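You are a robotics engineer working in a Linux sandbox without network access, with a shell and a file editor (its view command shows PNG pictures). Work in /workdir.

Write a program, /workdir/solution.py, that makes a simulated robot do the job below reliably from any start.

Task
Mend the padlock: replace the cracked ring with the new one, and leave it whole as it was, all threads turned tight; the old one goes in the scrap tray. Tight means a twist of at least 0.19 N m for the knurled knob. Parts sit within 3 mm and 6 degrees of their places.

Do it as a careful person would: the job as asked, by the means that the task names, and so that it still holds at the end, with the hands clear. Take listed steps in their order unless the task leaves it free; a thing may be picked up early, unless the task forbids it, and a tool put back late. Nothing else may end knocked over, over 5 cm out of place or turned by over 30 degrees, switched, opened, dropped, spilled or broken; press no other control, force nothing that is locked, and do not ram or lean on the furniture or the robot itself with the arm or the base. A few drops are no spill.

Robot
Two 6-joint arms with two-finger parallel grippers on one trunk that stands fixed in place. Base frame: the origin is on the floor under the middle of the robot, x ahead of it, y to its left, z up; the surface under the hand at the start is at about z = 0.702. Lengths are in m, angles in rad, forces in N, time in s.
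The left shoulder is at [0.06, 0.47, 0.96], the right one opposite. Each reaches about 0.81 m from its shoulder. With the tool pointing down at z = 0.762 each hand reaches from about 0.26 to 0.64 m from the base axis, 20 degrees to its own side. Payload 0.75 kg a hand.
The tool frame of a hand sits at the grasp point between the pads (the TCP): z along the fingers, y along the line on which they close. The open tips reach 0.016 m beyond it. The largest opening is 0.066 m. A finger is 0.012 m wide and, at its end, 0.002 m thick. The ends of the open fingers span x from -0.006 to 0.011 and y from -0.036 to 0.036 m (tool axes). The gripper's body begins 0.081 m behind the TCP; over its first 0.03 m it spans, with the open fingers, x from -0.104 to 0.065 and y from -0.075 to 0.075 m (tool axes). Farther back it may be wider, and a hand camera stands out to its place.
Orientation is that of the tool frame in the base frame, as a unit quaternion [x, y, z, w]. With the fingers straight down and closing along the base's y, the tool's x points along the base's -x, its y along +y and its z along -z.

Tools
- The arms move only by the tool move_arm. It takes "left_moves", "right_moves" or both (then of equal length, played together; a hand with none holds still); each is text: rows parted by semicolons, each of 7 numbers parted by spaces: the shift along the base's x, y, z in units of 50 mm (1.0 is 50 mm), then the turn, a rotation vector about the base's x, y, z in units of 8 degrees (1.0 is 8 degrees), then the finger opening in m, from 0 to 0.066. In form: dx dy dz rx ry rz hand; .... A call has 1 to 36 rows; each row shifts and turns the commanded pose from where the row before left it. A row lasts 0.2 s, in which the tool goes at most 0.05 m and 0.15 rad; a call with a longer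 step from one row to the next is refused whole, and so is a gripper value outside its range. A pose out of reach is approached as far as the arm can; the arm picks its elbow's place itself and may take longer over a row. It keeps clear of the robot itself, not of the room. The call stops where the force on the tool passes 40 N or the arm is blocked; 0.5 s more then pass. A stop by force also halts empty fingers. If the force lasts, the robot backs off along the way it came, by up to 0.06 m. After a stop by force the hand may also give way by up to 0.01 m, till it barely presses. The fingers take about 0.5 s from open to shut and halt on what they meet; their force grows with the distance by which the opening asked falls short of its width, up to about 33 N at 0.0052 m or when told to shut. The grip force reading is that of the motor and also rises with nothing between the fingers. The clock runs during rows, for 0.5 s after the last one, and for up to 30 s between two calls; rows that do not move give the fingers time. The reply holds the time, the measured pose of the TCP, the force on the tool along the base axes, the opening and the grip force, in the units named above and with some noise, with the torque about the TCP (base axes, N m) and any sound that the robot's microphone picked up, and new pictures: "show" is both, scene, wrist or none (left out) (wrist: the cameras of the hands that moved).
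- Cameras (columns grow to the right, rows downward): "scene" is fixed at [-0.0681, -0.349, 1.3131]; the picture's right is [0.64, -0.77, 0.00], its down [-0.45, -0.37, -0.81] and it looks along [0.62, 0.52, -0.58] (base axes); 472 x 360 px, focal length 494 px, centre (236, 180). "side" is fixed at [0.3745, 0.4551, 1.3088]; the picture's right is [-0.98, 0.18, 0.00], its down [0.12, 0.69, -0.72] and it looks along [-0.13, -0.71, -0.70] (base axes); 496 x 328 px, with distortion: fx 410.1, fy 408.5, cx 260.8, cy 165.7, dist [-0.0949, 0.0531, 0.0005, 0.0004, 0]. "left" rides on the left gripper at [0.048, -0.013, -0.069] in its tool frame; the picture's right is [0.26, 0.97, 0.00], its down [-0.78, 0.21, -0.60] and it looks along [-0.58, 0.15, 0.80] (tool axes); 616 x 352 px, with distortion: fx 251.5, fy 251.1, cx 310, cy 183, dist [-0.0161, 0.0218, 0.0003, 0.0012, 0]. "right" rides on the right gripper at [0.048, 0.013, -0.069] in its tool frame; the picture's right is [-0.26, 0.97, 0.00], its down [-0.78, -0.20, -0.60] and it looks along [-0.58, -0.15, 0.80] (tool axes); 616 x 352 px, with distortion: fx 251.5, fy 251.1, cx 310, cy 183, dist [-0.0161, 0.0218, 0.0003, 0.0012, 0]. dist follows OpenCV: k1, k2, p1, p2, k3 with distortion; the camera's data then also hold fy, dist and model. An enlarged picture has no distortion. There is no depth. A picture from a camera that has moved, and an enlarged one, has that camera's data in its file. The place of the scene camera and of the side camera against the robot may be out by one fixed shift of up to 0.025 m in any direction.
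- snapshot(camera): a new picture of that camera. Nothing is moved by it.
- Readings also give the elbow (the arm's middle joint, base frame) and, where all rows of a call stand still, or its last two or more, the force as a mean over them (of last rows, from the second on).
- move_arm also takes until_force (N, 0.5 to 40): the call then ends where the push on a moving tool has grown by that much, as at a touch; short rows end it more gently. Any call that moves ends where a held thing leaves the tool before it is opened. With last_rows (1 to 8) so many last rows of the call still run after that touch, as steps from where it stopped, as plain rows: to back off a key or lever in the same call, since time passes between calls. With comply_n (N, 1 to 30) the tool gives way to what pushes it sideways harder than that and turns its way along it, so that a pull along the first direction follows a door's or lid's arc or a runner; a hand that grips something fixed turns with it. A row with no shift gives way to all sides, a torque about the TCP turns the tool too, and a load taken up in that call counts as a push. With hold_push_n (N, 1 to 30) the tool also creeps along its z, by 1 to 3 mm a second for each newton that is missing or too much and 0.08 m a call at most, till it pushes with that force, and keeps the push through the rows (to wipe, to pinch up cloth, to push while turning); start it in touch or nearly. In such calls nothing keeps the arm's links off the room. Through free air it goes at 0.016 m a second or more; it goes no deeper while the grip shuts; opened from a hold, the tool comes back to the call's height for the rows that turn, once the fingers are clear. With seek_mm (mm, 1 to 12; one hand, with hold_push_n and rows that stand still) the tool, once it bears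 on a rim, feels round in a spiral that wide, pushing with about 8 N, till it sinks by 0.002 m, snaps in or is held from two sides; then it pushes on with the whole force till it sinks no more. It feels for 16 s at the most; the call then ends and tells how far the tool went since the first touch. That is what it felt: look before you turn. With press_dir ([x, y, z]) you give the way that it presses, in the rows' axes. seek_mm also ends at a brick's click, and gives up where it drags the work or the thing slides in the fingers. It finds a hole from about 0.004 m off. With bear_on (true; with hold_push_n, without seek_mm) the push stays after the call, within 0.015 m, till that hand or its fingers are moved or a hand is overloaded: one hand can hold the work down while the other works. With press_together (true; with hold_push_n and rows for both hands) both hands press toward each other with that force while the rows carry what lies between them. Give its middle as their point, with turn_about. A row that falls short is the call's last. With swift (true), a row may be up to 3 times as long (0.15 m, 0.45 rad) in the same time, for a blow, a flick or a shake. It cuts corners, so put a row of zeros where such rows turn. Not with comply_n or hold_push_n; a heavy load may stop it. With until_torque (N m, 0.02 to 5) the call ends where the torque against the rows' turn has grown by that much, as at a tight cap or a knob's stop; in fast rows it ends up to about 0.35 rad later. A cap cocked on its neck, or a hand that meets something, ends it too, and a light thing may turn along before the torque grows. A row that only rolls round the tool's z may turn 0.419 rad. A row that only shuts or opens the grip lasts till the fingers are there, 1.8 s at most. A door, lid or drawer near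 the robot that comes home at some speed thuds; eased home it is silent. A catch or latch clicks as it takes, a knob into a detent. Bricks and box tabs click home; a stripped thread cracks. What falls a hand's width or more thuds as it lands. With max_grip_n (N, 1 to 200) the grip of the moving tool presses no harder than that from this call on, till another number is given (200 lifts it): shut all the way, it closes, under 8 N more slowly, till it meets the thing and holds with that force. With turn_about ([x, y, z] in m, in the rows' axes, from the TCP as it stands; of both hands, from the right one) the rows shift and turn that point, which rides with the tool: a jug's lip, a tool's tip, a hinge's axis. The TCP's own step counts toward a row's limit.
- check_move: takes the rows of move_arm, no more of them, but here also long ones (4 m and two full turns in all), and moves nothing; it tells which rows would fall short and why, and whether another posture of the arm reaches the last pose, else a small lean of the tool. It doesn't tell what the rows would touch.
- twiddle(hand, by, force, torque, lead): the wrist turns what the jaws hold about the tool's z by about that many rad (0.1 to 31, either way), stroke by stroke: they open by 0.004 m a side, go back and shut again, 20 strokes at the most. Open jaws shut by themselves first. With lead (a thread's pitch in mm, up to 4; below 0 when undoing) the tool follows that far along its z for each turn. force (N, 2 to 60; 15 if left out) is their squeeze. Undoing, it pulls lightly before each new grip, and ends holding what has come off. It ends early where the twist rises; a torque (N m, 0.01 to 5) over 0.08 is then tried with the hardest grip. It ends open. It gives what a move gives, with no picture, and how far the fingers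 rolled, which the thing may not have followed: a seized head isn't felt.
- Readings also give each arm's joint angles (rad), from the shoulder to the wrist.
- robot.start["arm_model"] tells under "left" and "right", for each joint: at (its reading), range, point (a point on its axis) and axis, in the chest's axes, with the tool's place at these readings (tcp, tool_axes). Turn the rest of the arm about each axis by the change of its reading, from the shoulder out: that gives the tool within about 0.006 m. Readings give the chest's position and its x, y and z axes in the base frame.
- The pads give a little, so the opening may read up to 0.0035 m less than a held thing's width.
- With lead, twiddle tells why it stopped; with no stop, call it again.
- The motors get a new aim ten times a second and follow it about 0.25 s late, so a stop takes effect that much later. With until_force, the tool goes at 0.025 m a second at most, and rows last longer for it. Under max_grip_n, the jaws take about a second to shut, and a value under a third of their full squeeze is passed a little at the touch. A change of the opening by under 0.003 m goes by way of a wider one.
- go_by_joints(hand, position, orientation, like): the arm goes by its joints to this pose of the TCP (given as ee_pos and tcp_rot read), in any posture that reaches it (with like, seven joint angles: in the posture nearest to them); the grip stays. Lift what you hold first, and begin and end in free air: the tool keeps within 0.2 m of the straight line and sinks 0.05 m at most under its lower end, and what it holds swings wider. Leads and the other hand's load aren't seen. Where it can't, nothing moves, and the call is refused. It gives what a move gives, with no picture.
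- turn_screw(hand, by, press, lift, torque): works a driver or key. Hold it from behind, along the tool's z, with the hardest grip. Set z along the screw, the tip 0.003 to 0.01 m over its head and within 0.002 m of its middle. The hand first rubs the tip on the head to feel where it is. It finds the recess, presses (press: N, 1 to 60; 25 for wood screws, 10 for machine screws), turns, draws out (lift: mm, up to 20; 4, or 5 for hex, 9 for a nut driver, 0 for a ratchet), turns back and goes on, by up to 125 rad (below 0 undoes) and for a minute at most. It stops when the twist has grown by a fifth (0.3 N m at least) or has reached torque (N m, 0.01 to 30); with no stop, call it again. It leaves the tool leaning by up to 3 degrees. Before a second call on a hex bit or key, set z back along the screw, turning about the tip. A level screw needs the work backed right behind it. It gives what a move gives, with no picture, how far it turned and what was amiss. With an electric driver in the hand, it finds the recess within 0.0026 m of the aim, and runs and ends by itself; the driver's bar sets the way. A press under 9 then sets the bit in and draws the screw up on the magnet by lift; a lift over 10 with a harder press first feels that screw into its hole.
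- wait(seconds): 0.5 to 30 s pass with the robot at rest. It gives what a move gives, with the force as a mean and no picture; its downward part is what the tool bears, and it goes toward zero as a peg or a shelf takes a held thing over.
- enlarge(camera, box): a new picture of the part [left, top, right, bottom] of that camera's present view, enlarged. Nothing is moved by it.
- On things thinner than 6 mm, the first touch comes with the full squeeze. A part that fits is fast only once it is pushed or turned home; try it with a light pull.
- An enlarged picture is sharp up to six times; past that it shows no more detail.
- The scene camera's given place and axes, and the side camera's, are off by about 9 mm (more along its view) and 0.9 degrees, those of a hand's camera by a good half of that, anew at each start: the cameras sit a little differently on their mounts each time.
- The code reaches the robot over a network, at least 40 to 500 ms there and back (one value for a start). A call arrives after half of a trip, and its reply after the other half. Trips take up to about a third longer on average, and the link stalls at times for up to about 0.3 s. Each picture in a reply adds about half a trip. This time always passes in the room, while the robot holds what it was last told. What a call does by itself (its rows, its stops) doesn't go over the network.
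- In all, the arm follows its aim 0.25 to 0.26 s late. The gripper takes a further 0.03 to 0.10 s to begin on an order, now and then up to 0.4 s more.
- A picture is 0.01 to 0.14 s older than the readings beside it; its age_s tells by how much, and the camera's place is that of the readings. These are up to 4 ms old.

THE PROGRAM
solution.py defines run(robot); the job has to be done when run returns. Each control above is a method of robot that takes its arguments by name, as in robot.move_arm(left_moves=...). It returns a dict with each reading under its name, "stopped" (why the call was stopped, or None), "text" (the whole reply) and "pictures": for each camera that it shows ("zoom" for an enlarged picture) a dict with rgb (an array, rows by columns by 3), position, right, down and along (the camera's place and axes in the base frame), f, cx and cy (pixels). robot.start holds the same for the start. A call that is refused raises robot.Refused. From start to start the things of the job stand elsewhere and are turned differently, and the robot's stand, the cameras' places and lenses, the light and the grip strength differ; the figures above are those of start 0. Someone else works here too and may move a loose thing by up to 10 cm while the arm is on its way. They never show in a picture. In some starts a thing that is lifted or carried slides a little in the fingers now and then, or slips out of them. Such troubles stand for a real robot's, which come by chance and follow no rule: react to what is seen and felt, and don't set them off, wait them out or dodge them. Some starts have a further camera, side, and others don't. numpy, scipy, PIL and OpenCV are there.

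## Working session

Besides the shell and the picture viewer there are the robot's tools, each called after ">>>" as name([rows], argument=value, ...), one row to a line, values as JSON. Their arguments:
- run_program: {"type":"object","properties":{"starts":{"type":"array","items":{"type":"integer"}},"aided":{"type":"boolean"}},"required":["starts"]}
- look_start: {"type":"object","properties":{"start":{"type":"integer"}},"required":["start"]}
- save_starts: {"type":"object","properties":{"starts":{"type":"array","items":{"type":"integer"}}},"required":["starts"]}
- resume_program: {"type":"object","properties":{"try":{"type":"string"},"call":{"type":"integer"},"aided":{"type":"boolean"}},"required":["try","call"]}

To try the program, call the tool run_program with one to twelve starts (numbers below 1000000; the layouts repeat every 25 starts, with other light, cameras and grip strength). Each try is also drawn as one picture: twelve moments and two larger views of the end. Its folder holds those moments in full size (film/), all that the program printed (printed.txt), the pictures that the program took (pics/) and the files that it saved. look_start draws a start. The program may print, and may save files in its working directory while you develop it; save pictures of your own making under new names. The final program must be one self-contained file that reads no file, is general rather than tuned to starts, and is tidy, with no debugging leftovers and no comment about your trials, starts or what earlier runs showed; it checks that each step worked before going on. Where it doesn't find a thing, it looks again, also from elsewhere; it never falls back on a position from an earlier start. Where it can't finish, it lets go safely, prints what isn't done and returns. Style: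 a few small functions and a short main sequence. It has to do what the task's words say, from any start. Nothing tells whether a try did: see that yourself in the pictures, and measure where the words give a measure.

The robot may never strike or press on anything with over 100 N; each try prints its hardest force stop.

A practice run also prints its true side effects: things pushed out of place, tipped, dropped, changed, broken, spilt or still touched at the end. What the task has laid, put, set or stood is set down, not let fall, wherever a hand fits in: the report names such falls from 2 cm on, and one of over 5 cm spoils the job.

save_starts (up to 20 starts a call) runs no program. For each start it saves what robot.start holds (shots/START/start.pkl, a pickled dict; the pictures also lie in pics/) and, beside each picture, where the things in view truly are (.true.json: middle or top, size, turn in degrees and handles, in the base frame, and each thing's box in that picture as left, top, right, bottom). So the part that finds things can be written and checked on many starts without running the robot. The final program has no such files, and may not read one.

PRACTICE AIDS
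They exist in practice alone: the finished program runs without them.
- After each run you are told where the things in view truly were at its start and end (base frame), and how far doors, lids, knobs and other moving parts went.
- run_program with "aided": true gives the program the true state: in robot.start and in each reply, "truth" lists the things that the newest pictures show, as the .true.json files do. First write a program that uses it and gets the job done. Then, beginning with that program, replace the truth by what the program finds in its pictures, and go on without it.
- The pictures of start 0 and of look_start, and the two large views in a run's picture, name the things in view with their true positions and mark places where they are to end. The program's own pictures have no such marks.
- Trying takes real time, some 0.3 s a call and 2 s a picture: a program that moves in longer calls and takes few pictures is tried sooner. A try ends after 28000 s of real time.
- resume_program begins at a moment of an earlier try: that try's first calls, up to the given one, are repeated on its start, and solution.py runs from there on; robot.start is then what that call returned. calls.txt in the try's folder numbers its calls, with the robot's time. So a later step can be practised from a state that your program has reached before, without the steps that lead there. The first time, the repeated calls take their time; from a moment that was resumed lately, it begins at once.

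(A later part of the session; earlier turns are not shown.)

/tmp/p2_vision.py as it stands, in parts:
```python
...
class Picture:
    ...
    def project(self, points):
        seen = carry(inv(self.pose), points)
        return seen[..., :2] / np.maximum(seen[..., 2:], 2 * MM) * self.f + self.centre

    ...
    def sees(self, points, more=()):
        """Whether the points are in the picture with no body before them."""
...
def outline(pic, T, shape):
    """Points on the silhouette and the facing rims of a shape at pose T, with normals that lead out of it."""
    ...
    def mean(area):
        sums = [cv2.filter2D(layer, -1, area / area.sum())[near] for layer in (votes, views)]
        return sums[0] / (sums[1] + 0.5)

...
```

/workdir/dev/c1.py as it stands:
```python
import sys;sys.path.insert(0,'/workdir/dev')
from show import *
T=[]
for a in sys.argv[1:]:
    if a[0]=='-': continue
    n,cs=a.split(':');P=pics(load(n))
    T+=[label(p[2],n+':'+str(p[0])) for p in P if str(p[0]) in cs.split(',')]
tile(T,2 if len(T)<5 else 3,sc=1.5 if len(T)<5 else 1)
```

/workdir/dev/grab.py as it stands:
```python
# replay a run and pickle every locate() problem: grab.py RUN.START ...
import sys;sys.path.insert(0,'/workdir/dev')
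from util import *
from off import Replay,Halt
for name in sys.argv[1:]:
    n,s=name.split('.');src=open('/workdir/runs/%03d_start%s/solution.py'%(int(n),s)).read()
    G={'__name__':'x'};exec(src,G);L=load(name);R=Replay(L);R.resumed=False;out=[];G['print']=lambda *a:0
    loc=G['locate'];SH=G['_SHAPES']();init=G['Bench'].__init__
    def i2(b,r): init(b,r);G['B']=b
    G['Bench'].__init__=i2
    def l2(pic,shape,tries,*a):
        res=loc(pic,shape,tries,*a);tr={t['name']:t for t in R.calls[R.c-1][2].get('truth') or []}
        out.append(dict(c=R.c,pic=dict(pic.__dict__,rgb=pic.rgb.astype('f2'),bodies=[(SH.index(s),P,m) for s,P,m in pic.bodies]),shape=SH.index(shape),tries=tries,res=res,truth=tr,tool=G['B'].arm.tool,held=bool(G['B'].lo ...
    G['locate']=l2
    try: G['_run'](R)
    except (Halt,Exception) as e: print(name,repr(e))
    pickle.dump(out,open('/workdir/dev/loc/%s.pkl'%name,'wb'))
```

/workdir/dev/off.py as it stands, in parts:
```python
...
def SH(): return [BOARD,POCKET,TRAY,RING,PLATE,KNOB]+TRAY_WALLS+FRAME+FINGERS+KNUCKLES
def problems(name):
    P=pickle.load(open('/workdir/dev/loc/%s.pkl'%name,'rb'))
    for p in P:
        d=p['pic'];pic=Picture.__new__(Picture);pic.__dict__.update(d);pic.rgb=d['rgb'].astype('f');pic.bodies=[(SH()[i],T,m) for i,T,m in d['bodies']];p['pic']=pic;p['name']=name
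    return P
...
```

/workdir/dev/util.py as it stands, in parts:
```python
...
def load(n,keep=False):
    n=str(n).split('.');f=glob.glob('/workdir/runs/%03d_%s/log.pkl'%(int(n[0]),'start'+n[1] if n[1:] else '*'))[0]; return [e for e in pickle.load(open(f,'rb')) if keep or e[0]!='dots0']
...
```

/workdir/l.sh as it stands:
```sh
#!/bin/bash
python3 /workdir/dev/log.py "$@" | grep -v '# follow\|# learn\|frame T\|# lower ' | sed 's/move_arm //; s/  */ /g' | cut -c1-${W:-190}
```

View /workdir/v/a.png

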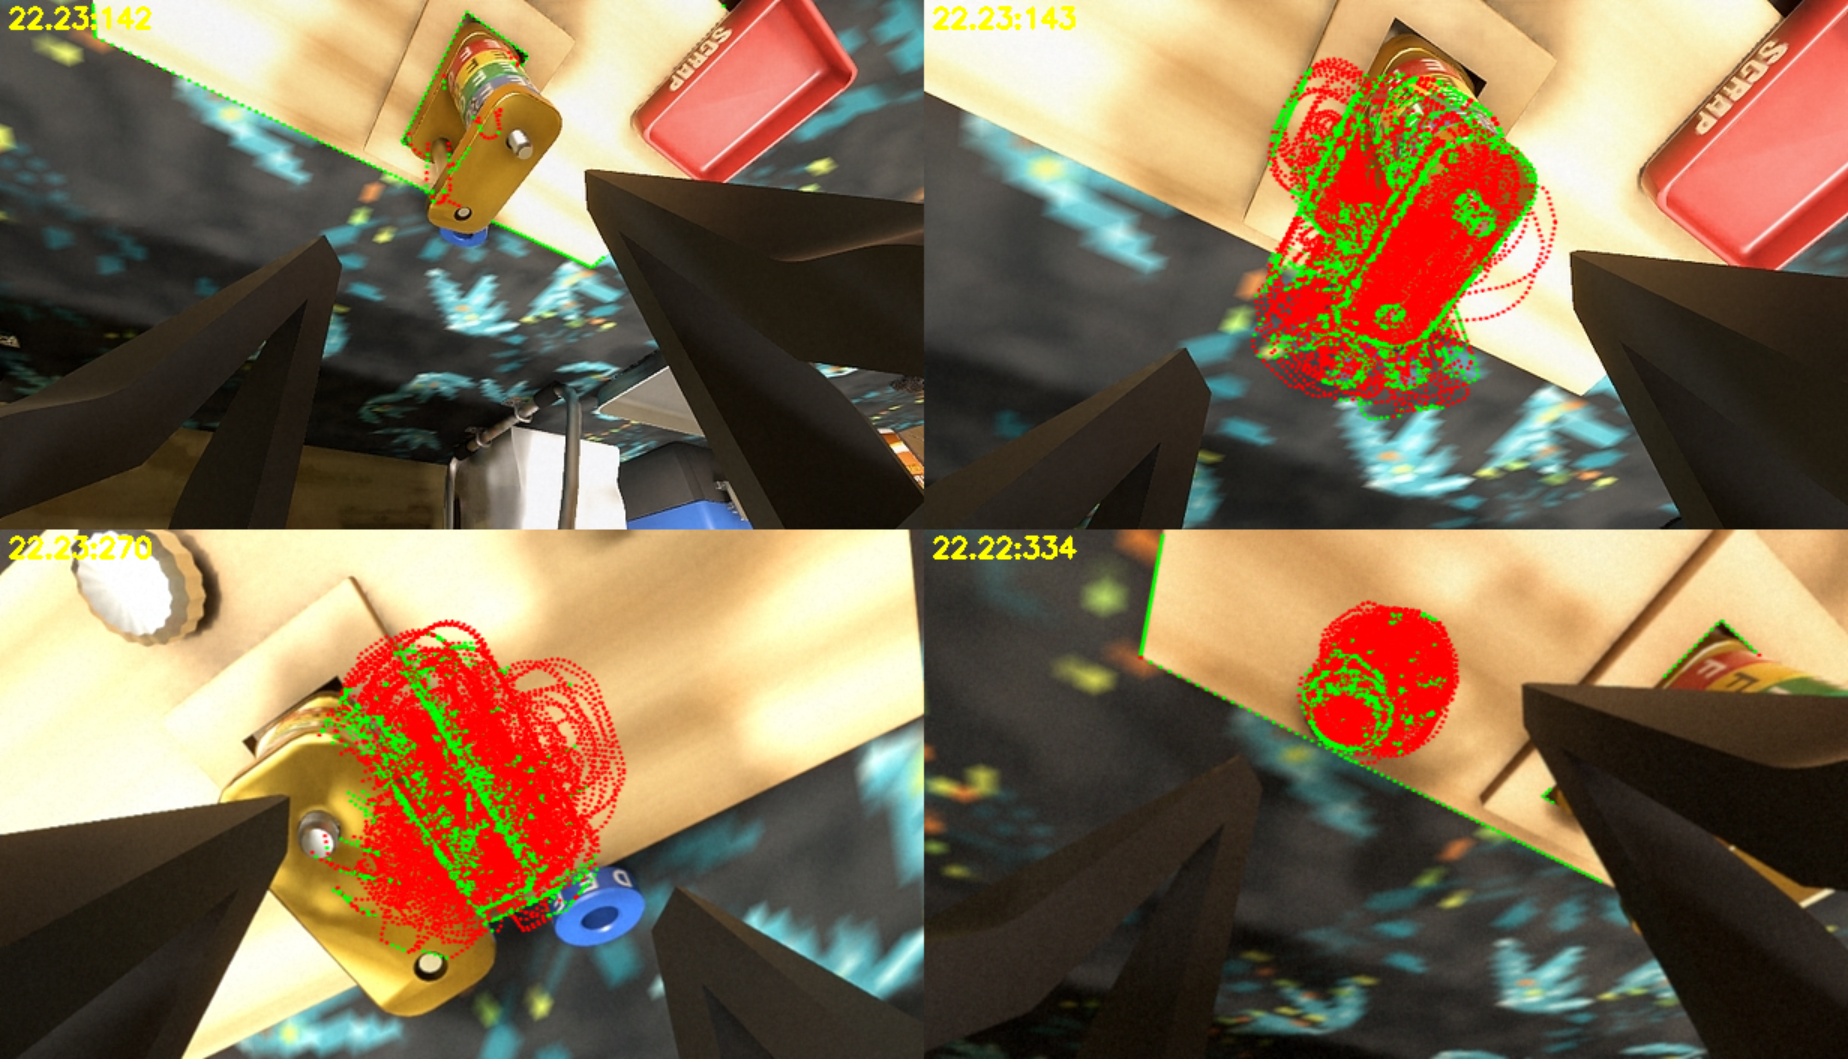

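```bash
cd /workdir && python3 dev/moves.py 22.18 262 475 | cut -c1-130 | grep -v "match" | head -90; ./l.sh 22.18 274 283 -m | grep -v "# settle"
```

```text
262   inspect end plate 0.91 [18.8  0.5 65.2] tilt 0
262 # fit_on end plate
262 # screw_on knob
264   inspect knob 0.81 [-57.3 -20.   11.2] tilt 0
270 knurled knob [-58 -22  18 -38   0]
271 knurled knob [-59 -23  48 -37   1]
272   inspect knob 0.87 [-58.4 -22.9  48.6] tilt 0
273 knurled knob [ -1   0 105 146   1]
274   inspect knob 0.90 [ -1.7  -0.8 105.6] tilt 1
275 knurled knob [  1   1  94 145   0]
276 knurled knob [  1   2  91 144   0]
278 knurled knob [   6   -2   90 -153    1]
280 knurled knob [   6   -2   97 -153    1]
280 # screw_on knob
281 knurled knob [  28  -10   82 -114   90]
281 # stopped in row 28 (right hand): the held thing left the tool; the commanded pose is now the measured one
281 # screw_on knob
287   inspect knob 0.53 [ 7.8 -5.1 85.1] tilt 102
294 knurled knob [ 26   5  82 -86  57]
295   inspect knob 0.63 [ 17.6 104.3  11.4] tilt 161
297   inspect knob 0.41 [-175.3    7.7    3.7] tilt 100
299   inspect knob 0.58 [ 56.3 -21.   30.9] tilt 105
305   inspect knob 0.50 [15.1 54.8 12.1] tilt 148
317   inspect knob 0.52 [-225.4 -252.5    4.7] tilt 78
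319   inspect knob 0.52 [ -1.2 116.   12.7] tilt 92
321   inspect knob 0.26 [-187.6  102.2    0.9] tilt 88
323   inspect knob 0.51 [-175.5 -297.2    3.3] tilt 71
323 # the knob is not to be found
323 # screw_on knob
335   inspect knob 0.51 [ 69.4 -13.7  22.8] tilt 93
336 knurled knob [  8  94  14 156  90]
337   inspect knob 0.64 [  6.9 121.9  12.9] tilt 163
339   inspect knob 0.64 [  -6.5 -116.9   30.8] tilt 102
341   inspect knob 0.49 [-185.4    1.2    4.2] tilt 85
357   inspect knob 0.49 [-225.7 -262.1    3.8] tilt 78
359   inspect knob 0.49 [ -0.4 128.2  17. ] tilt 7
361   inspect knob 0.69 [ 0.1 89.1 16.4] tilt 84
367   inspect knob 0.54 [11.3 91.8 12.4] tilt 89
367 # the knob is not where it should be
367 # screw_on knob
373   inspect knob 0.71 [ 7.7 95.7 15.4] tilt 97
375   inspect knob 0.54 [ 7.2 93.2 14.1] tilt 99
375 # the knob is not where it should be
375 # screw_on knob
381   inspect knob 0.77 [ 7.4 93.1 15.4] tilt 100
383   inspect knob 0.52 [ 8.  91.8 12.7] tilt 97
383 # the knob is not where it should be
383 # screw_on knob
389   inspect knob 0.74 [ 4.3 97.6 12.6] tilt 95
391   inspect knob 0.75 [ 7.2 93.2 16.5] tilt 98
396 knurled knob [  7  94  19 156  90]
397 knurled knob [  6  94  48 156  90]
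398   inspect knob 0.66 [ 5.9 94.  51.2] tilt 95
399 knurled knob [-57  -2  50  82 173]
400 knurled knob [-58  -3  34  82 173]
401 knurled knob [-57  -4  22  83 173]
402 knurled knob [-57  -3  19  82 173]
403 knurled knob [-58  -2  13  82 173]
405 knurled knob [-58  -3  11  82 180]
407   inspect knob 0.47 [-65.    2.5  10.9] tilt 0
407 # the knob is not where it should be
407 # screw_on knob
413   inspect knob 0.81 [-59.9  -2.1  14.1] tilt 176
419   inspect knob 0.76 [-60.4  -4.6  13.1] tilt 179
423 knurled knob [-57  -5  15  83 179]
424 knurled knob [-57  -5  19  82 180]
425 knurled knob [-56  -5  53  82 179]
426   inspect knob 0.84 [-55.1  -4.   52. ] tilt 174
427 knurled knob [ -61  -12   48 -120   90]
428 knurled knob [ -60  -11   33 -120   90]
429 knurled knob [ -60  -10   19 -120   90]
430 knurled knob [ -61   -9   13 -120   90]
434   inspect knob 0.76 [-60.8  -9.1  13.6] tilt 90
434 # screw_on knob
436   inspect knob 0.74 [-60.8  -9.7  15.9] tilt 91
441 knurled knob [ -62  -12   14 -120   90]
442 knurled knob [ -63  -12   17 -120   90]
443 knurled knob [ -64  -15   45 -120   90]
444   inspect knob 0.72 [-64.4 -15.2  47.2] tilt 91
445 knurled knob [-61 -10  51 -85  56]
446 knurled knob [-61 -10  34 -85  56]
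447 knurled knob [-60  -9  20 -85  56]
449 knurled knob [-60 -10  14 -85  56]
451 knurled knob [ -54  -19   13 -116   90]
453   inspect knob 0.79 [-53.8 -18.1  13.5] tilt 90
453 # screw_on knob
455   inspect knob 0.79 [-53.8 -18.8  15.3] tilt 91
459 knurled knob [ -53  -19   16 -115   90]
460 knurled knob [ -52  -18   21 -115   90]
461 knurled knob [ -52  -19   53 -114   90]
274 # inspect thing=knob step=[-0.6 -0. -0.5][-1. 0.6 0.2] share=0.8993 T=[ -1.7 -0.8 105.6] yaw -165.4 tilt 1.4
274 # held step=[-1.1 -0. -0.6][ 0. -0. -0.]
275 389.7 r [0.4734, -0.0463, 0.8168] F [-1.2, -1.2, -0.6] M [0.0, -0.02, 0.07] g 0.0252 32.9 j3 0.70 j6 -2.54 
276 390.9 r [0.4738, -0.0458, 0.8131] F [-0.4, 0.4, 0.1] M [-0.02, 0.01, 0.01] g 0.0252 32.5 j3 0.70 j6 -2.53 
277 391.9 r [0.4744, -0.0455, 0.8126] F [2.4, 2.1, 9.5] M [-0.1, 0.12, 0.02] g 0.0252 33.2 j3 0.70 j6 -2.53 
277 # lowered miss=[-0.9 -0.9 -2.4][-0.4 0.3 -0.1]
278 395.4 r [0.4776, -0.0484, 0.8121] F [-3.0, -4.3, 3.7] M [0.0, 0.03, 0.05] g 0.0252 33.2 j3 0.70 j6 2.67 
278 # started T=[ 5. -1.5 90. ] yaw -105.7 tilt 0.7
279 396.5 r [0.4762, -0.0498, 0.8132] F [-1.2, 0.0, -1.0] M [0.01, -0.04, -0.04] g 0.0252 33.1 j3 0.71 j6 2.67 
279 # pull step=[-1.3 -1.4 1.1][-0.3 0.3 -0.1] pull=1
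280 397.4 r [0.4775, -0.0496, 0.8199] F [-0.5, -1.2, -1.9] M [0.0, -0.03, -0.03] g 0.0252 32.8 j3 0.69 j6 2.67 
280 # pull step=[ 0. -1.2 7.9][-0.4 0.1 -0.1] pull=1.9
280 # STEP step=screw_on thing=knob
281 403.6 r [0.4754, -0.0475, 0.8323] F [-0.5, -0.4, 0.2] M [-0.02, 0.0, 0.02] g 0.0 21.6 j3 0.69 j6 -0.04 stopped in row 28 (right hand): the held thing left the tool; the commanded pose is
281 # TROUBLE why=stopped in row 28 (right hand): the held thing left the tool; the commanded pose is now the measured one
281 # STEP step=screw_on thing=knob
282 404.6 r [0.4757, -0.0473, 0.8309] F [2.28, 1.92, -0.25] M [0.01, 0.01, 0.03] g 0.0061 0.1 j3 0.69 j6 -0.04 
283 405.7 r [0.4741, -0.0498, 0.8448] F [-0.4, 0.2, -0.8] M [-0.03, -0.03, 0.06] g 0.0061 0.1 j3 0.68 j6 -0.03 
```

```bash
cd /workdir && cat > dev/slips.py <<'E'
import sys;sys.path.insert(0,'/workdir/dev')
from util import *
import glob,os
for d in sorted(sum([glob.glob('/workdir/runs/%03d_*'%int(r)) for r in sys.argv[1:]],[])):
    L=pickle.load(open(d+'/log.pkl','rb'));c=0;out=[];cur=None;t0=0;held=0;lifted=None;tot=0
    for n,k,r in L[1:]:
        if n not in('note','dots','dots0'):
            c+=1
            if n=='move_arm':
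                h='left' if 'left_moves' in k else 'right';g=float(k[h+'_moves'].split()[-1]);t=r['time']
                if g==0 and (r[h+'_grip_force']<20 or r['stopped'] and 'left the' in r['stopped'] or r[h+'_opening']<.01): out.append('%d:%s%s t+%.0f'%(c,cur,'(left)' if r['stopped'] else '(F%.0f o%.1f)'%(r[h+'_grip_force'],r[h+'_opening']*1000),t-(lifted or t)))
                if g>0 and lifted: tot+=t-lifted;lifted=None
        if n=='note' and r['text']=='STEP': cur=k['step']+' '+k['thing']
        if n=='note' and r['text']=='pull' and not lifted: lifted=t
    print(os.path.basename(d),'carry %.0fs'%tot,out)
E
python3 dev/slips.py 18 19 22; python3 dev/moves.py 22.3 | grep -B3 -A12 "left the tool" | cut -c1-150 | head -60
```

```text
018_start0 carry 0s []
018_start1 carry 26s []
018_start2 carry 25s ['109:fit_on new ring(F0 o33.6) t+0', '184:screw_on knob(F16 o25.6) t+0', '188:screw_on knob(F12 o25.7) t+0', '193:screw_on knob(F16 o25.6) t+0', '197:screw_on knob(F16 o25.7) t+0', '201:screw_on knob(F16 o25.8) t+0', '204:screw_on knob(F16 o26.1) t+0', '208:screw_on knob(left) t+0', '219:screw_on knob(left) t+0']
018_start20 carry 32s ['191:screw_on knob(F16 o26.2) t+0', '195:screw_on knob(F13 o26.5) t+0', '200:screw_on knob(F16 o25.8) t+0', '204:screw_on knob(F14 o25.8) t+0', '209:screw_on knob(F13 o25.8) t+0', '214:screw_on knob(F12 o25.8) t+0', '220:screw_on knob(left) t+0', '229:screw_on knob(left) t+0', '239:screw_on knob(left) t+0', '249:screw_on knob(left) t+0', '258:screw_on knob(left) t+0', '267:screw_on knob(left) t+0', '279:screw_on knob(left) t+0', '292:screw_on knob(left) t+0', '301:screw_on knob(left) t+0']
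018_start22 carry 0s []
018_start7 carry 20s []
019_start0 carry 136s []
019_start11 carry 150s []
019_start13 carry 158s ['242:screw_on knob(left) t+0', '251:screw_on knob(left) t+0', '261:screw_on knob(left) t+0', '270:screw_on knob(left) t+0']
019_start18 carry 0s []
019_start19 carry 99s []
019_start22 carry 0s []
019_start23 carry 42s []
019_start3 carry 168s []
019_start4 carry 131s []
019_start6 carry 121s []
019_start7 carry 113s []
019_start8 carry 38s []
022_start11 carry 233s []
022_start18 carry 189s ['281:screw_on knob(left) t+26']
022_start19 carry 130s []
022_start22 carry 152s ['342:screw_on knob(F22 o0.0) t+0', '353:screw_on knob(F19 o0.0) t+0', '363:screw_on knob(F19 o0.0) t+0', '372:screw_on knob(F20 o0.0) t+0', '392:screw_on knob(F19 o0.0) t+0', '401:screw_on knob(F20 o0.0) t+0', '410:screw_on knob(F19 o0.0) t+0']
022_start23 carry 27s ['134:set_aside end plate(F0 o36.7) t+0', '136:set_aside end plate(left) t+2', '314:scrap cracked ring(F33 o8.1) t+0']
022_start3 carry 213s ['124:set_aside end plate(left) t+3', '321:fit_on end plate(left) t+106']
022_start6 carry 92s []
022_start8 carry 143s []
122 end plate [ 20   0  70 -89   0]
123 end plate [ 20   0  75 -89   0]
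124 end plate [ 20   0  65 -90   0]
124 # stopped in row 7 (left hand): the held thing left the tool; the commanded pose is now the measured one
124 # set_aside end plate
131   inspect end plate 0.92 [20.7 -0.4 63.3] tilt 2
134   inspect end plate 0.88 [19.8  0.1 65.2] tilt 0
138 end plate [ 20   0  70 -90   0]
139 end plate [ 20   0  74 -90   0]
140 end plate [ 20  -1 105 -90   0]
142   inspect end plate 0.90 [ 20.3  -0.8 106. ] tilt 1
143 end plate [-16 126  46 -75   1]
144 end plate [-17 128  29 -75   1]
145 end plate [-20 129  29 -75   1]
146 end plate [-20 130  13 -75   1]
148 end plate [-17 129   9 -75   1]
--
319 # fit_on end plate
320 end plate [ 20  -2  87 -90   1]
321 end plate [ 19  -1  65 -90   0]
321 # stopped in row 2 (left hand): the held thing left the tool; the commanded pose is now the measured one
321 # fit_on end plate
328   inspect end plate 0.90 [20.7 -1.4 63. ] tilt 2
328 # screw_on knob
330   inspect knob 0.78 [-0.3 79.6 12. ] tilt 1
333 knurled knob [ 1 80 11 41  0]
334 knurled knob [ 2 79 17 41  0]
335 knurled knob [ 1 80 20 41  0]
336 knurled knob [ 1 80 53 41  0]
337   inspect knob 0.71 [ 1.3 80.3 54.2] tilt 1
338 knurled knob [   0    1  106 -155    1]
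339   inspect knob 0.84 [  0.1   1.4 106.5] tilt 1
340 knurled knob [   1   -1   95 -156    0]
```

```bash
cd /workdir && python3 dev/moves.py 22.11 0 140 | cut -c1-110 | head -36;  python3 dev/moves.py 22.11 285 700 | cut -c1-130 | grep -v match | head -110
```

```text
0 # survey 
4   match wood 0.64 [484.5  30.7 712. ] tilt 0
13   match red 0.60 [-19.3 137.8   4. ] tilt 0
13   match blue 0.51 [ 95.4 -39.8   4. ] tilt 0
13   match red 0.63 [-16.9 132.9   4. ] tilt 0
13   match blue 0.57 [ 97.  -42.9   4. ] tilt 0
16   inspect scrap tray 0.84 [ -7.5 133.2   9.4] tilt 3
29   inspect new ring 0.51 [102.  -39.5   4.9] tilt 85
39   match blue 0.56 [ 97.  -39.8   4. ] tilt 0
46   inspect new ring 0.48 [ 90.5 -51.    8.8] tilt 11
46   match blue 0.31 [0. 0. 4.] tilt 0
49   inspect new ring 0.43 [-4.5 -5.5 48.8] tilt 5
49   match blue 0.21 [41.3 -1.6  4. ] tilt 0
52   inspect new ring 0.47 [42.7 -1.1 39.3] tilt 92
52   match blue 0.21 [-162.2  160.6    4. ] tilt 0
55   inspect new ring 0.28 [-165.3  151.9    4.4] tilt 7
61   match blue 0.63 [ 95.4 -42.9   4. ] tilt 0
64   inspect new ring 0.52 [ 93.2 -47.    4. ] tilt 15
64   match blue 0.28 [-1.6  0.   4. ] tilt 0
67   inspect new ring 0.60 [-1.3 -0.7 43.8] tilt 1
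67   match blue 0.25 [-198.8  -74.7    4. ] tilt 0
70   inspect new ring 0.36 [-198.7  -77.3    5. ] tilt 98
70   match blue 0.24 [109.7  22.3   4. ] tilt 0
77   inspect new ring 0.26 [107.1  21.7   3.7] tilt 161
77 # the new ring is not to be found
77 # survey 
88   match wood 0.63 [484.5  30.7 712. ] tilt 0
97   match red 0.60 [-19.3 137.8   4. ] tilt 0
97   match blue 0.53 [ 97.  -39.8   4. ] tilt 0
97   match red 0.62 [-16.9 132.9   4. ] tilt 0
97   match blue 0.56 [ 97.  -41.3   4. ] tilt 0
100   inspect scrap tray 0.81 [ -7.6 133.1   9.4] tilt 3
113   inspect new ring 0.49 [101.3 -40.4   4.9] tilt 92
123   match blue 0.54 [ 97.  -39.8   4. ] tilt 0
130   inspect new ring 0.53 [ 97.5 -44.5   6.5] tilt 100
130   match blue 0.32 [0. 0. 4.] tilt 0
285   inspect new ring 0.30 [ 55.4 -11.3  28.8] tilt 89
285 # the new ring is not where it should be
285 # fit_on new ring
292   inspect new ring 0.46 [ 54.7 -14.7  70.1] tilt 83
305   inspect new ring 0.53 [ 97.3 -47.4   8.4] tilt 76
312   inspect new ring 0.41 [ 9.2 65.3 29.5] tilt 26
315   inspect new ring 0.82 [-1.1  0.7 42.8] tilt 1
318   inspect new ring 0.40 [-5.8  6.5 54.3] tilt 0
318 # the new ring is not where it should be
318 # fit_on new ring
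325   inspect new ring 0.59 [-5.9  5.1 54.7] tilt 10
338   inspect new ring 0.51 [ 97.9 -46.9   7.8] tilt 75
341   inspect new ring 0.38 [-68.6 -66.6  22.7] tilt 68
348   inspect new ring 0.38 [10.2 65.3 27.3] tilt 25
351   inspect new ring 0.85 [ 0.1  0.  42.8] tilt 180
354   inspect new ring 0.36 [-2.   1.5 42.2] tilt 165
354 # the new ring is not where it should be
354 # fit_on new ring
361   inspect new ring 0.60 [-5.9  1.5 53.8] tilt 173
374   inspect new ring 0.48 [ 91.6 -48.6  15.1] tilt 99
381   inspect new ring 0.36 [ 6.7 65.6 30.6] tilt 17
384   inspect new ring 0.38 [-78.6 -53.9  34.2] tilt 85
387   inspect new ring 0.81 [-0.7  0.4 42.6] tilt 0
390   inspect new ring 0.69 [-1.6  0.2 41.5] tilt 20
393 letter ring2 [ -1   0  42 -90   0]
393 # the fingers did not meet the new ring squarely
393 # fit_on new ring
400   inspect new ring 0.66 [-3.1  1.3 43.2] tilt 15
400 # the new ring is not where it should be
400 # fit_on new ring
407   inspect new ring 0.53 [-6.4  5.9 57.7] tilt 7
420   inspect new ring 0.51 [ 95.1 -50.1  10.9] tilt 6
423   inspect new ring 0.91 [-1.2 -0.2 42.9] tilt 179
430   inspect new ring 0.52 [-2.2  0.7 43.1] tilt 7
430 # the new ring is not where it should be
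430 # fit_on new ring
437   inspect new ring 0.58 [-6.4  3.7 54.5] tilt 170
450   inspect new ring 0.47 [ 95.6 -49.9  10.5] tilt 6
457   inspect new ring 0.38 [ 3.9 65.6 31.1] tilt 21
460   inspect new ring 0.45 [-70.  -58.1   7.5] tilt 14
463   inspect new ring 0.17 [-2.8  1.  44.9] tilt 19
476   inspect new ring 0.52 [103.4 -41.    4.3] tilt 88
479   inspect new ring 0.37 [-27.5 -85.8  15.8] tilt 96
486   inspect new ring 0.66 [-11.5 136.4  16.9] tilt 11
489   inspect new ring 0.80 [ -9.9 134.   15.3] tilt 7
494 cracked ring [-11 136  14  34   1]
495 cracked ring [-10 135  19  34   1]
496 cracked ring [-10 136  51  34   1]
498   inspect new ring 0.66 [ -8.6 136.9  49.7] tilt 3
499 cracked ring [ -1   1  95 -55   6]
501   inspect new ring 0.84 [-1.6  0.8 95.5] tilt 6
502 cracked ring [  0  -1  83 -54   6]
503 cracked ring [ -1   0  77 -54   6]
504 cracked ring [ -1   0  73 -54   6]
505 cracked ring [ -1   0  70 -54   6]
506 cracked ring [  0   0  66 -54   6]
507 cracked ring [  0   1  61 -54   6]
508 cracked ring [  0   0  58 -54   6]
510 cracked ring [  0  -1  54 -54   2]
515 cracked ring [  0   0  57 -54   2]
518 cracked ring [  0  -1  54 -54   2]
519 cracked ring [  0   0  57 -54   2]
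521 cracked ring [  0  -1  54 -54   2]
522 cracked ring [  0  -1  59 -54   2]
529 cracked ring [  0  -1  63 -55   4]
530 cracked ring [ -1  -1  57 -54   1]
533 cracked ring [ -1  -1  54 -55   1]
536 cracked ring [  1  -1  57 -54   1]
540 # the new ring does not go over the spindle
540 # fit_on new ring
541 cracked ring [  0  -1  75 -54   1]
542 cracked ring [  0  -1  97 -54   1]
546   inspect new ring 0.59 [-1.9  0.6 99.7] tilt 4
547 cracked ring [  1  -2  87 -54   1]
552 cracked ring [  1  -1  84 -54   1]
553 cracked ring [  0  -1  80 -54   1]
554 cracked ring [  0  -2  76 -55   1]
555 cracked ring [  1   0  71 -54   2]
557 cracked ring [  1  -2  66 -54   1]
559 cracked ring [ -1   0  68 -54   4]
563 cracked ring [  1  -3  69 -54   3]
564 cracked ring [  1  -1  65 -54   4]
565 cracked ring [  0  -1  60 -54   4]
566 cracked ring [  0  -1  57 -54   4]
570 cracked ring [  1  -1  54 -54   2]
577 cracked ring [  1  -1  57 -55   1]
583 cracked ring [  1  -2  54 -55   1]
585 # the new ring does not go over the spindle
585 # fit_on new ring
586 cracked ring [ -1   0  75 -54   1]
587 cracked ring [  0  -1  99 -54   1]
591   inspect new ring 0.58 [ -3.2  -0.1 100.1] tilt 5
592 cracked ring [  0  -3  86 -55   1]
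595 cracked ring [  3  -2  85 -54   2]
596 cracked ring [  2  -2  80 -54   2]
597 cracked ring [  1  -1  75 -54   2]
598 cracked ring [  2  -3  72 -54   2]
600 cracked ring [  1  -2  65 -55   2]
601 cracked ring [  1  -2  64 -54  10]
602 cracked ring [  2  -2  68 -54  10]
607 cracked ring [  2  -2  63 -54  10]
609 cracked ring [  2  -2  68 -54  10]
613 cracked ring [  2  -3  65 -55  11]
614 cracked ring [  1   0  68 -54  11]
619 cracked ring [  3  -3  65 -54  11]
620 cracked ring [  1  -2  71 -54  11]
623 cracked ring [  0  -2  66 -54  11]
625 cracked ring [  1  -3  63 -54  13]
626 cracked ring [  1  -1  64 -54  16]
627 cracked ring [  3  -2  67 -54  15]
```

```bash
cd /workdir && export OMP_NUM_THREADS=1 OPENBLAS_NUM_THREADS=1 && grep -l sticks runs/*/printed.txt; df -h . | tail -1; free -g | head -2; (timeout 570 python3 dev/grab.py 22.18 22.22 22.3 22.19 & timeout 570 python3 dev/grab.py 22.11 22.23 ; wait); ls -la dev/loc | tail -8; cat dev/util.py dev/show.py
```

```text
/dev/vda        252G  5.5G   76G   7% /
               total        used        free      shared  buff/cache   available
Mem:               3           0           2           0           1           3
-rw-r--r-- 1 agent agent 56271770 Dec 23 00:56 19.6.pkl
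-rw-r--r-- 1 agent agent 47108960 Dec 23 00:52 19.7.pkl
-rw-r--r-- 1 agent agent 32729179 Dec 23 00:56 19.8.pkl
-rw-r--r-- 1 agent agent 91757611 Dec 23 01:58 22.11.pkl
-rw-r--r-- 1 agent agent 86458821 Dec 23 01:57 22.18.pkl
-rw-r--r-- 1 agent agent 52365529 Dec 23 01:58 22.19.pkl
-rw-r--r-- 1 agent agent 57608717 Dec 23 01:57 22.22.pkl
-rw-r--r-- 1 agent agent 54992824 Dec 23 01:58 22.3.pkl
import pickle,numpy as np,cv2,glob
from scipy.spatial.transform import Rotation as Rot
np.set_printoptions(precision=4,suppress=True,linewidth=220)
J=[0,1,3,4,5,6]
def load(n,keep=False):
    n=str(n).split('.');f=glob.glob('/workdir/runs/%03d_%s/log.pkl'%(int(n[0]),'start'+n[1] if n[1:] else '*'))[0]; return [e for e in pickle.load(open(f,'rb')) if keep or e[0]!='dots0']
def fk(m,q,jac=False):
    R=np.eye(3);t=np.array([0,0,.96]);ax=[];pt=[]
    for a,j in zip(q,J):
        p=np.array(m['point'][j]);x=np.array(m['axis'][j]);x=x/np.linalg.norm(x)
        ax.append(R@x);pt.append(R@p+t)
        r=Rot.from_rotvec(x*(a-m['at'][j])).as_matrix()
        t=t+R@(p-r@p);R=R@r
    P=R@m['tcp']+t;Rt=Rot.from_matrix(R@np.array(m['tool_axes']).T).as_matrix()
    if jac: return P,Rt,np.array([np.r_[np.cross(a,P-p),a] for a,p in zip(ax,pt)]).T
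    return P,Rt
def ik(m,p,R,q):
    q=np.array(q,float)
    for i in range(30):
        P,Rt,Jc=fk(m,q,True)
        e=np.r_[p-P,Rot.from_matrix(R@Rt.T).as_rotvec()]
        q+=np.linalg.solve(Jc.T@Jc+1e-7*np.eye(6),Jc.T@e)
        if abs(e).max()<1e-7:break
    return q

def tile(T,n,out='/workdir/v/a.png',sc=1):
    H=max(t.shape[0] for t in T);W=max(t.shape[1] for t in T);U=[]
    for t in T:
        u=np.zeros((H,W,3),np.uint8);u[:t.shape[0],:t.shape[1]]=t if t.ndim==3 else t[...,None];U.append(u)
    while len(U)%n:U.append(U[0]*0)
    im=np.vstack([np.hstack(U[i:i+n]) for i in range(0,len(U),n)])
    cv2.imwrite(out,cv2.resize(im,None,fx=sc,fy=sc,interpolation=cv2.INTER_AREA if sc<1 else cv2.INTER_LINEAR))
def label(im,s):
    im=np.ascontiguousarray(im);cv2.putText(im,str(s),(5,18),0,.6,(0,255,255),2);return im
def scatter(x,y,c=None,title='',xr=None,yr=None,W=370,H=300):
    im=np.full((H,W,3),255,np.uint8);x=np.array(x,float);y=np.array(y,float)
    xr=xr or (x.min()-1e-9,x.max());yr=yr or (y.min()-1e-9,y.max())
    X=lambda v:int(30+(v-xr[0])/(xr[1]-xr[0])*(W-40));Y=lambda v:int(H-20-(v-yr[0])/(yr[1]-yr[0])*(H-40))
    for r,ax in((xr,0),(yr,1)):
        st=10**np.floor(np.log10((r[1]-r[0])/2));st*=5 if (r[1]-r[0])/st>16 else 2 if (r[1]-r[0])/st>8 else 1
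        for v in np.arange(np.ceil(r[0]/st)*st,r[1]+1e-9,st):
            if ax: cv2.line(im,(30,Y(v)),(W-10,Y(v)),(210,)*3);cv2.putText(im,'%.3g'%v,(0,Y(v)+4),0,.38,(0,0,0))
            else: cv2.line(im,(X(v),20),(X(v),H-20),(210,)*3);cv2.putText(im,'%.3g'%v,(X(v)-8,H-5),0,.38,(0,0,0))
    col=cv2.applyColorMap((np.clip(np.zeros(len(x)) if c is None else c,0,1)*255).astype(np.uint8)[:,None],cv2.COLORMAP_JET)[:,0]
    for a,b,k in zip(x,y,col): cv2.circle(im,(X(a),Y(b)),3,k.tolist(),-1)
    cv2.putText(im,title,(40,14),0,.5,(0,0,0));return im
import sys;sys.path.insert(0,'/workdir/dev')
from util import *
# usage: show.py run [first last] -> v/a.png of pictures with fit dots
def pics(L):
    out=[];c=L[0][1].get('first',0)
    for n,k,r in L:
        if n not in('note','dots','start'): c+=1
        if n!='start':
            for cam,p in (r.get('pictures') or {}).items(): out.append([c,cam,p['rgb'][:,:,::-1].copy()])
        if n=='dots' and out and '-n' not in sys.argv:
            for u,g in zip(k['pixels'],k['good']): cv2.circle(out[-1][2],tuple((u*8).round().astype(int)),5,(0,255,0) if g else (0,0,255),-1,cv2.LINE_AA,3)
    return out
if __name__=='__main__':
    A=[a for a in sys.argv[1:] if a[0]!='-'];L=load(A[0]);P=pics(L)
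    if len(A)==3: P=[p for p in P if int(A[1])<=p[0]<=int(A[2])]
    elif len(A)==2: P=[p for p in P if str(p[0]) in A[1].split(',')]
    T=[]
    for c,cam,im in P[:20]:
        t=np.zeros((360,616,3),np.uint8);t[:im.shape[0],:im.shape[1]]=im[:360,:616];cv2.putText(t,str(c),(5,18),0,.6,(0,255,255),2);T.append(t)
    n=1 if len(T)<2 else 2 if len(T)<5 else 3 if len(T)<16 else 4
    while len(T)%n:T.append(T[0]*0)
    im=np.vstack([np.hstack(T[i:i+n]) for i in range(0,len(T),n)])
    if n==4: im=cv2.resize(im,None,fx=.75,fy=.75,interpolation=cv2.INTER_AREA)
    cv2.imwrite('/workdir/v/a.png',im)
```

```bash
cd /workdir && export OMP_NUM_THREADS=1 OPENBLAS_NUM_THREADS=1 && cat > dev/ev1.py <<'E'
exec(open('/workdir/dev/off.py').read())
NAMES={2:['scrap tray'],3:['new ring','cracked ring'],4:['end plate'],5:['knurled knob']}
def cases(names):
    for n in names:
        B=None
        for p in problems(n):
            if 'mending board' in p['truth']: B=np.r_[p['truth']['mending board']['centre'][:2],.712]
            if B is None: continue
            T=p['res'][1];c=[(norm(T[:3,3]-(p['truth'][m]['centre']-B)),m) for m in NAMES[p['shape']] if m in p['truth']]
            p['miss'],p['who']=min(c) if c else (1,None);p['B']=B
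            yield p
def oriented(pic,shape,T,s=1.0):
    pts,nr=outline(pic,T,shape);k=pic.sees(pts)
    if k.sum()<12: return [0]*4
    px,nr=pic.project(pts[k]),nr[k];grain=max(1,pic.f/400)
    im=cv2.GaussianBlur(np.sqrt(pic.rgb+10),(0,0),s*grain)
    gx,gy=[cv2.Sobel(im,-1,*d)/8*grain for d in((1,0),(0,1))]
    at=(px[:,None]+np.array([-1,0,1])[:,None]*nr[:,None]*grain).astype('f')
    gx,gy=[cv2.remap(g,at,None,cv2.INTER_LINEAR) for g in(gx,gy)]
    n=nr[:,None,None]
    a=norm(gx*n[...,0]+gy*n[...,1],axis=-1);b=norm(gx*n[...,1]-gy*n[...,0],axis=-1)
    return [((a*a-b*b)/(a*a+b*b+e*e)).max(1).mean() for e in(.05,.1,.2)]+[(((a*a).sum(1)-(b*b).sum(1))/((a*a+b*b).sum(1)+.03)).mean()]
if __name__=='__main__':
  R=[]
  for p in cases(sys.argv[1:]):
    if .004<p['miss']<.01: continue
    R.append([p['shape'],p['miss']<.004,p['held'],p['res'][0]]+oriented(p['pic'],SH()[p['shape']],p['res'][1]))
  R=np.array(R)
  for s in (2,3,4,5):
    for j in range(3,8):
        P=R[(R[:,0]==s)&(R[:,1]==1)&(R[:,2]==0),j];N=R[(R[:,0]==s)&(R[:,1]==0),j]
        print(NAMES[s][0],j,len(P),np.percentile(P,[0,3,10,50]).round(2),len(N),np.percentile(N,[50,75,90,100]).round(2) if len(N) else '')
E
python3 dev/ev1.py 22.18 22.22 22.3 22.19 22.11 19.7 19.4 19.0
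```

```text
scrap tray 3 4 [0.73 0.74 0.75 0.82] 0 
scrap tray 4 4 [0.88 0.89 0.91 0.96] 0 
scrap tray 5 4 [0.83 0.84 0.87 0.95] 0 
scrap tray 6 4 [0.73 0.75 0.79 0.91] 0 
scrap tray 7 4 [0.79 0.8  0.83 0.93] 0 
new ring 3 37 [0.72 0.77 0.84 0.93] 34 [0.47 0.6  0.82 0.91]
new ring 4 37 [0.94 0.97 0.98 0.99] 34 [0.6  0.8  0.92 0.97]
new ring 5 37 [0.94 0.96 0.97 0.98] 34 [0.56 0.78 0.91 0.96]
new ring 6 37 [0.92 0.93 0.95 0.97] 34 [0.49 0.73 0.9  0.95]
new ring 7 37 [0.91 0.94 0.95 0.97] 34 [0.48 0.68 0.85 0.93]
end plate 3 32 [0.84 0.84 0.86 0.92] 0 
end plate 4 32 [0.95 0.95 0.96 0.97] 0 
end plate 5 32 [0.94 0.94 0.95 0.96] 0 
end plate 6 32 [0.89 0.9  0.91 0.93] 0 
end plate 7 32 [0.9  0.9  0.91 0.93] 0 
knurled knob 3 136 [0.52 0.74 0.77 0.85] 30 [0.56 0.71 0.74 0.76]
knurled knob 4 136 [0.59 0.68 0.79 0.85] 30 [0.59 0.81 0.88 0.91]
knurled knob 5 136 [0.58 0.66 0.78 0.84] 30 [0.55 0.8  0.87 0.89]
knurled knob 6 136 [0.54 0.61 0.71 0.81] 30 [0.51 0.76 0.82 0.86]
knurled knob 7 136 [0.44 0.53 0.67 0.76] 30 [0.49 0.74 0.81 0.84]
```

```bash
cd /workdir && python3 dev/c1.py 22.18:287,361,367,381,398,407,419,455 22.22:334,338 22.11:29,46 -n
```

```text
(no output)
```

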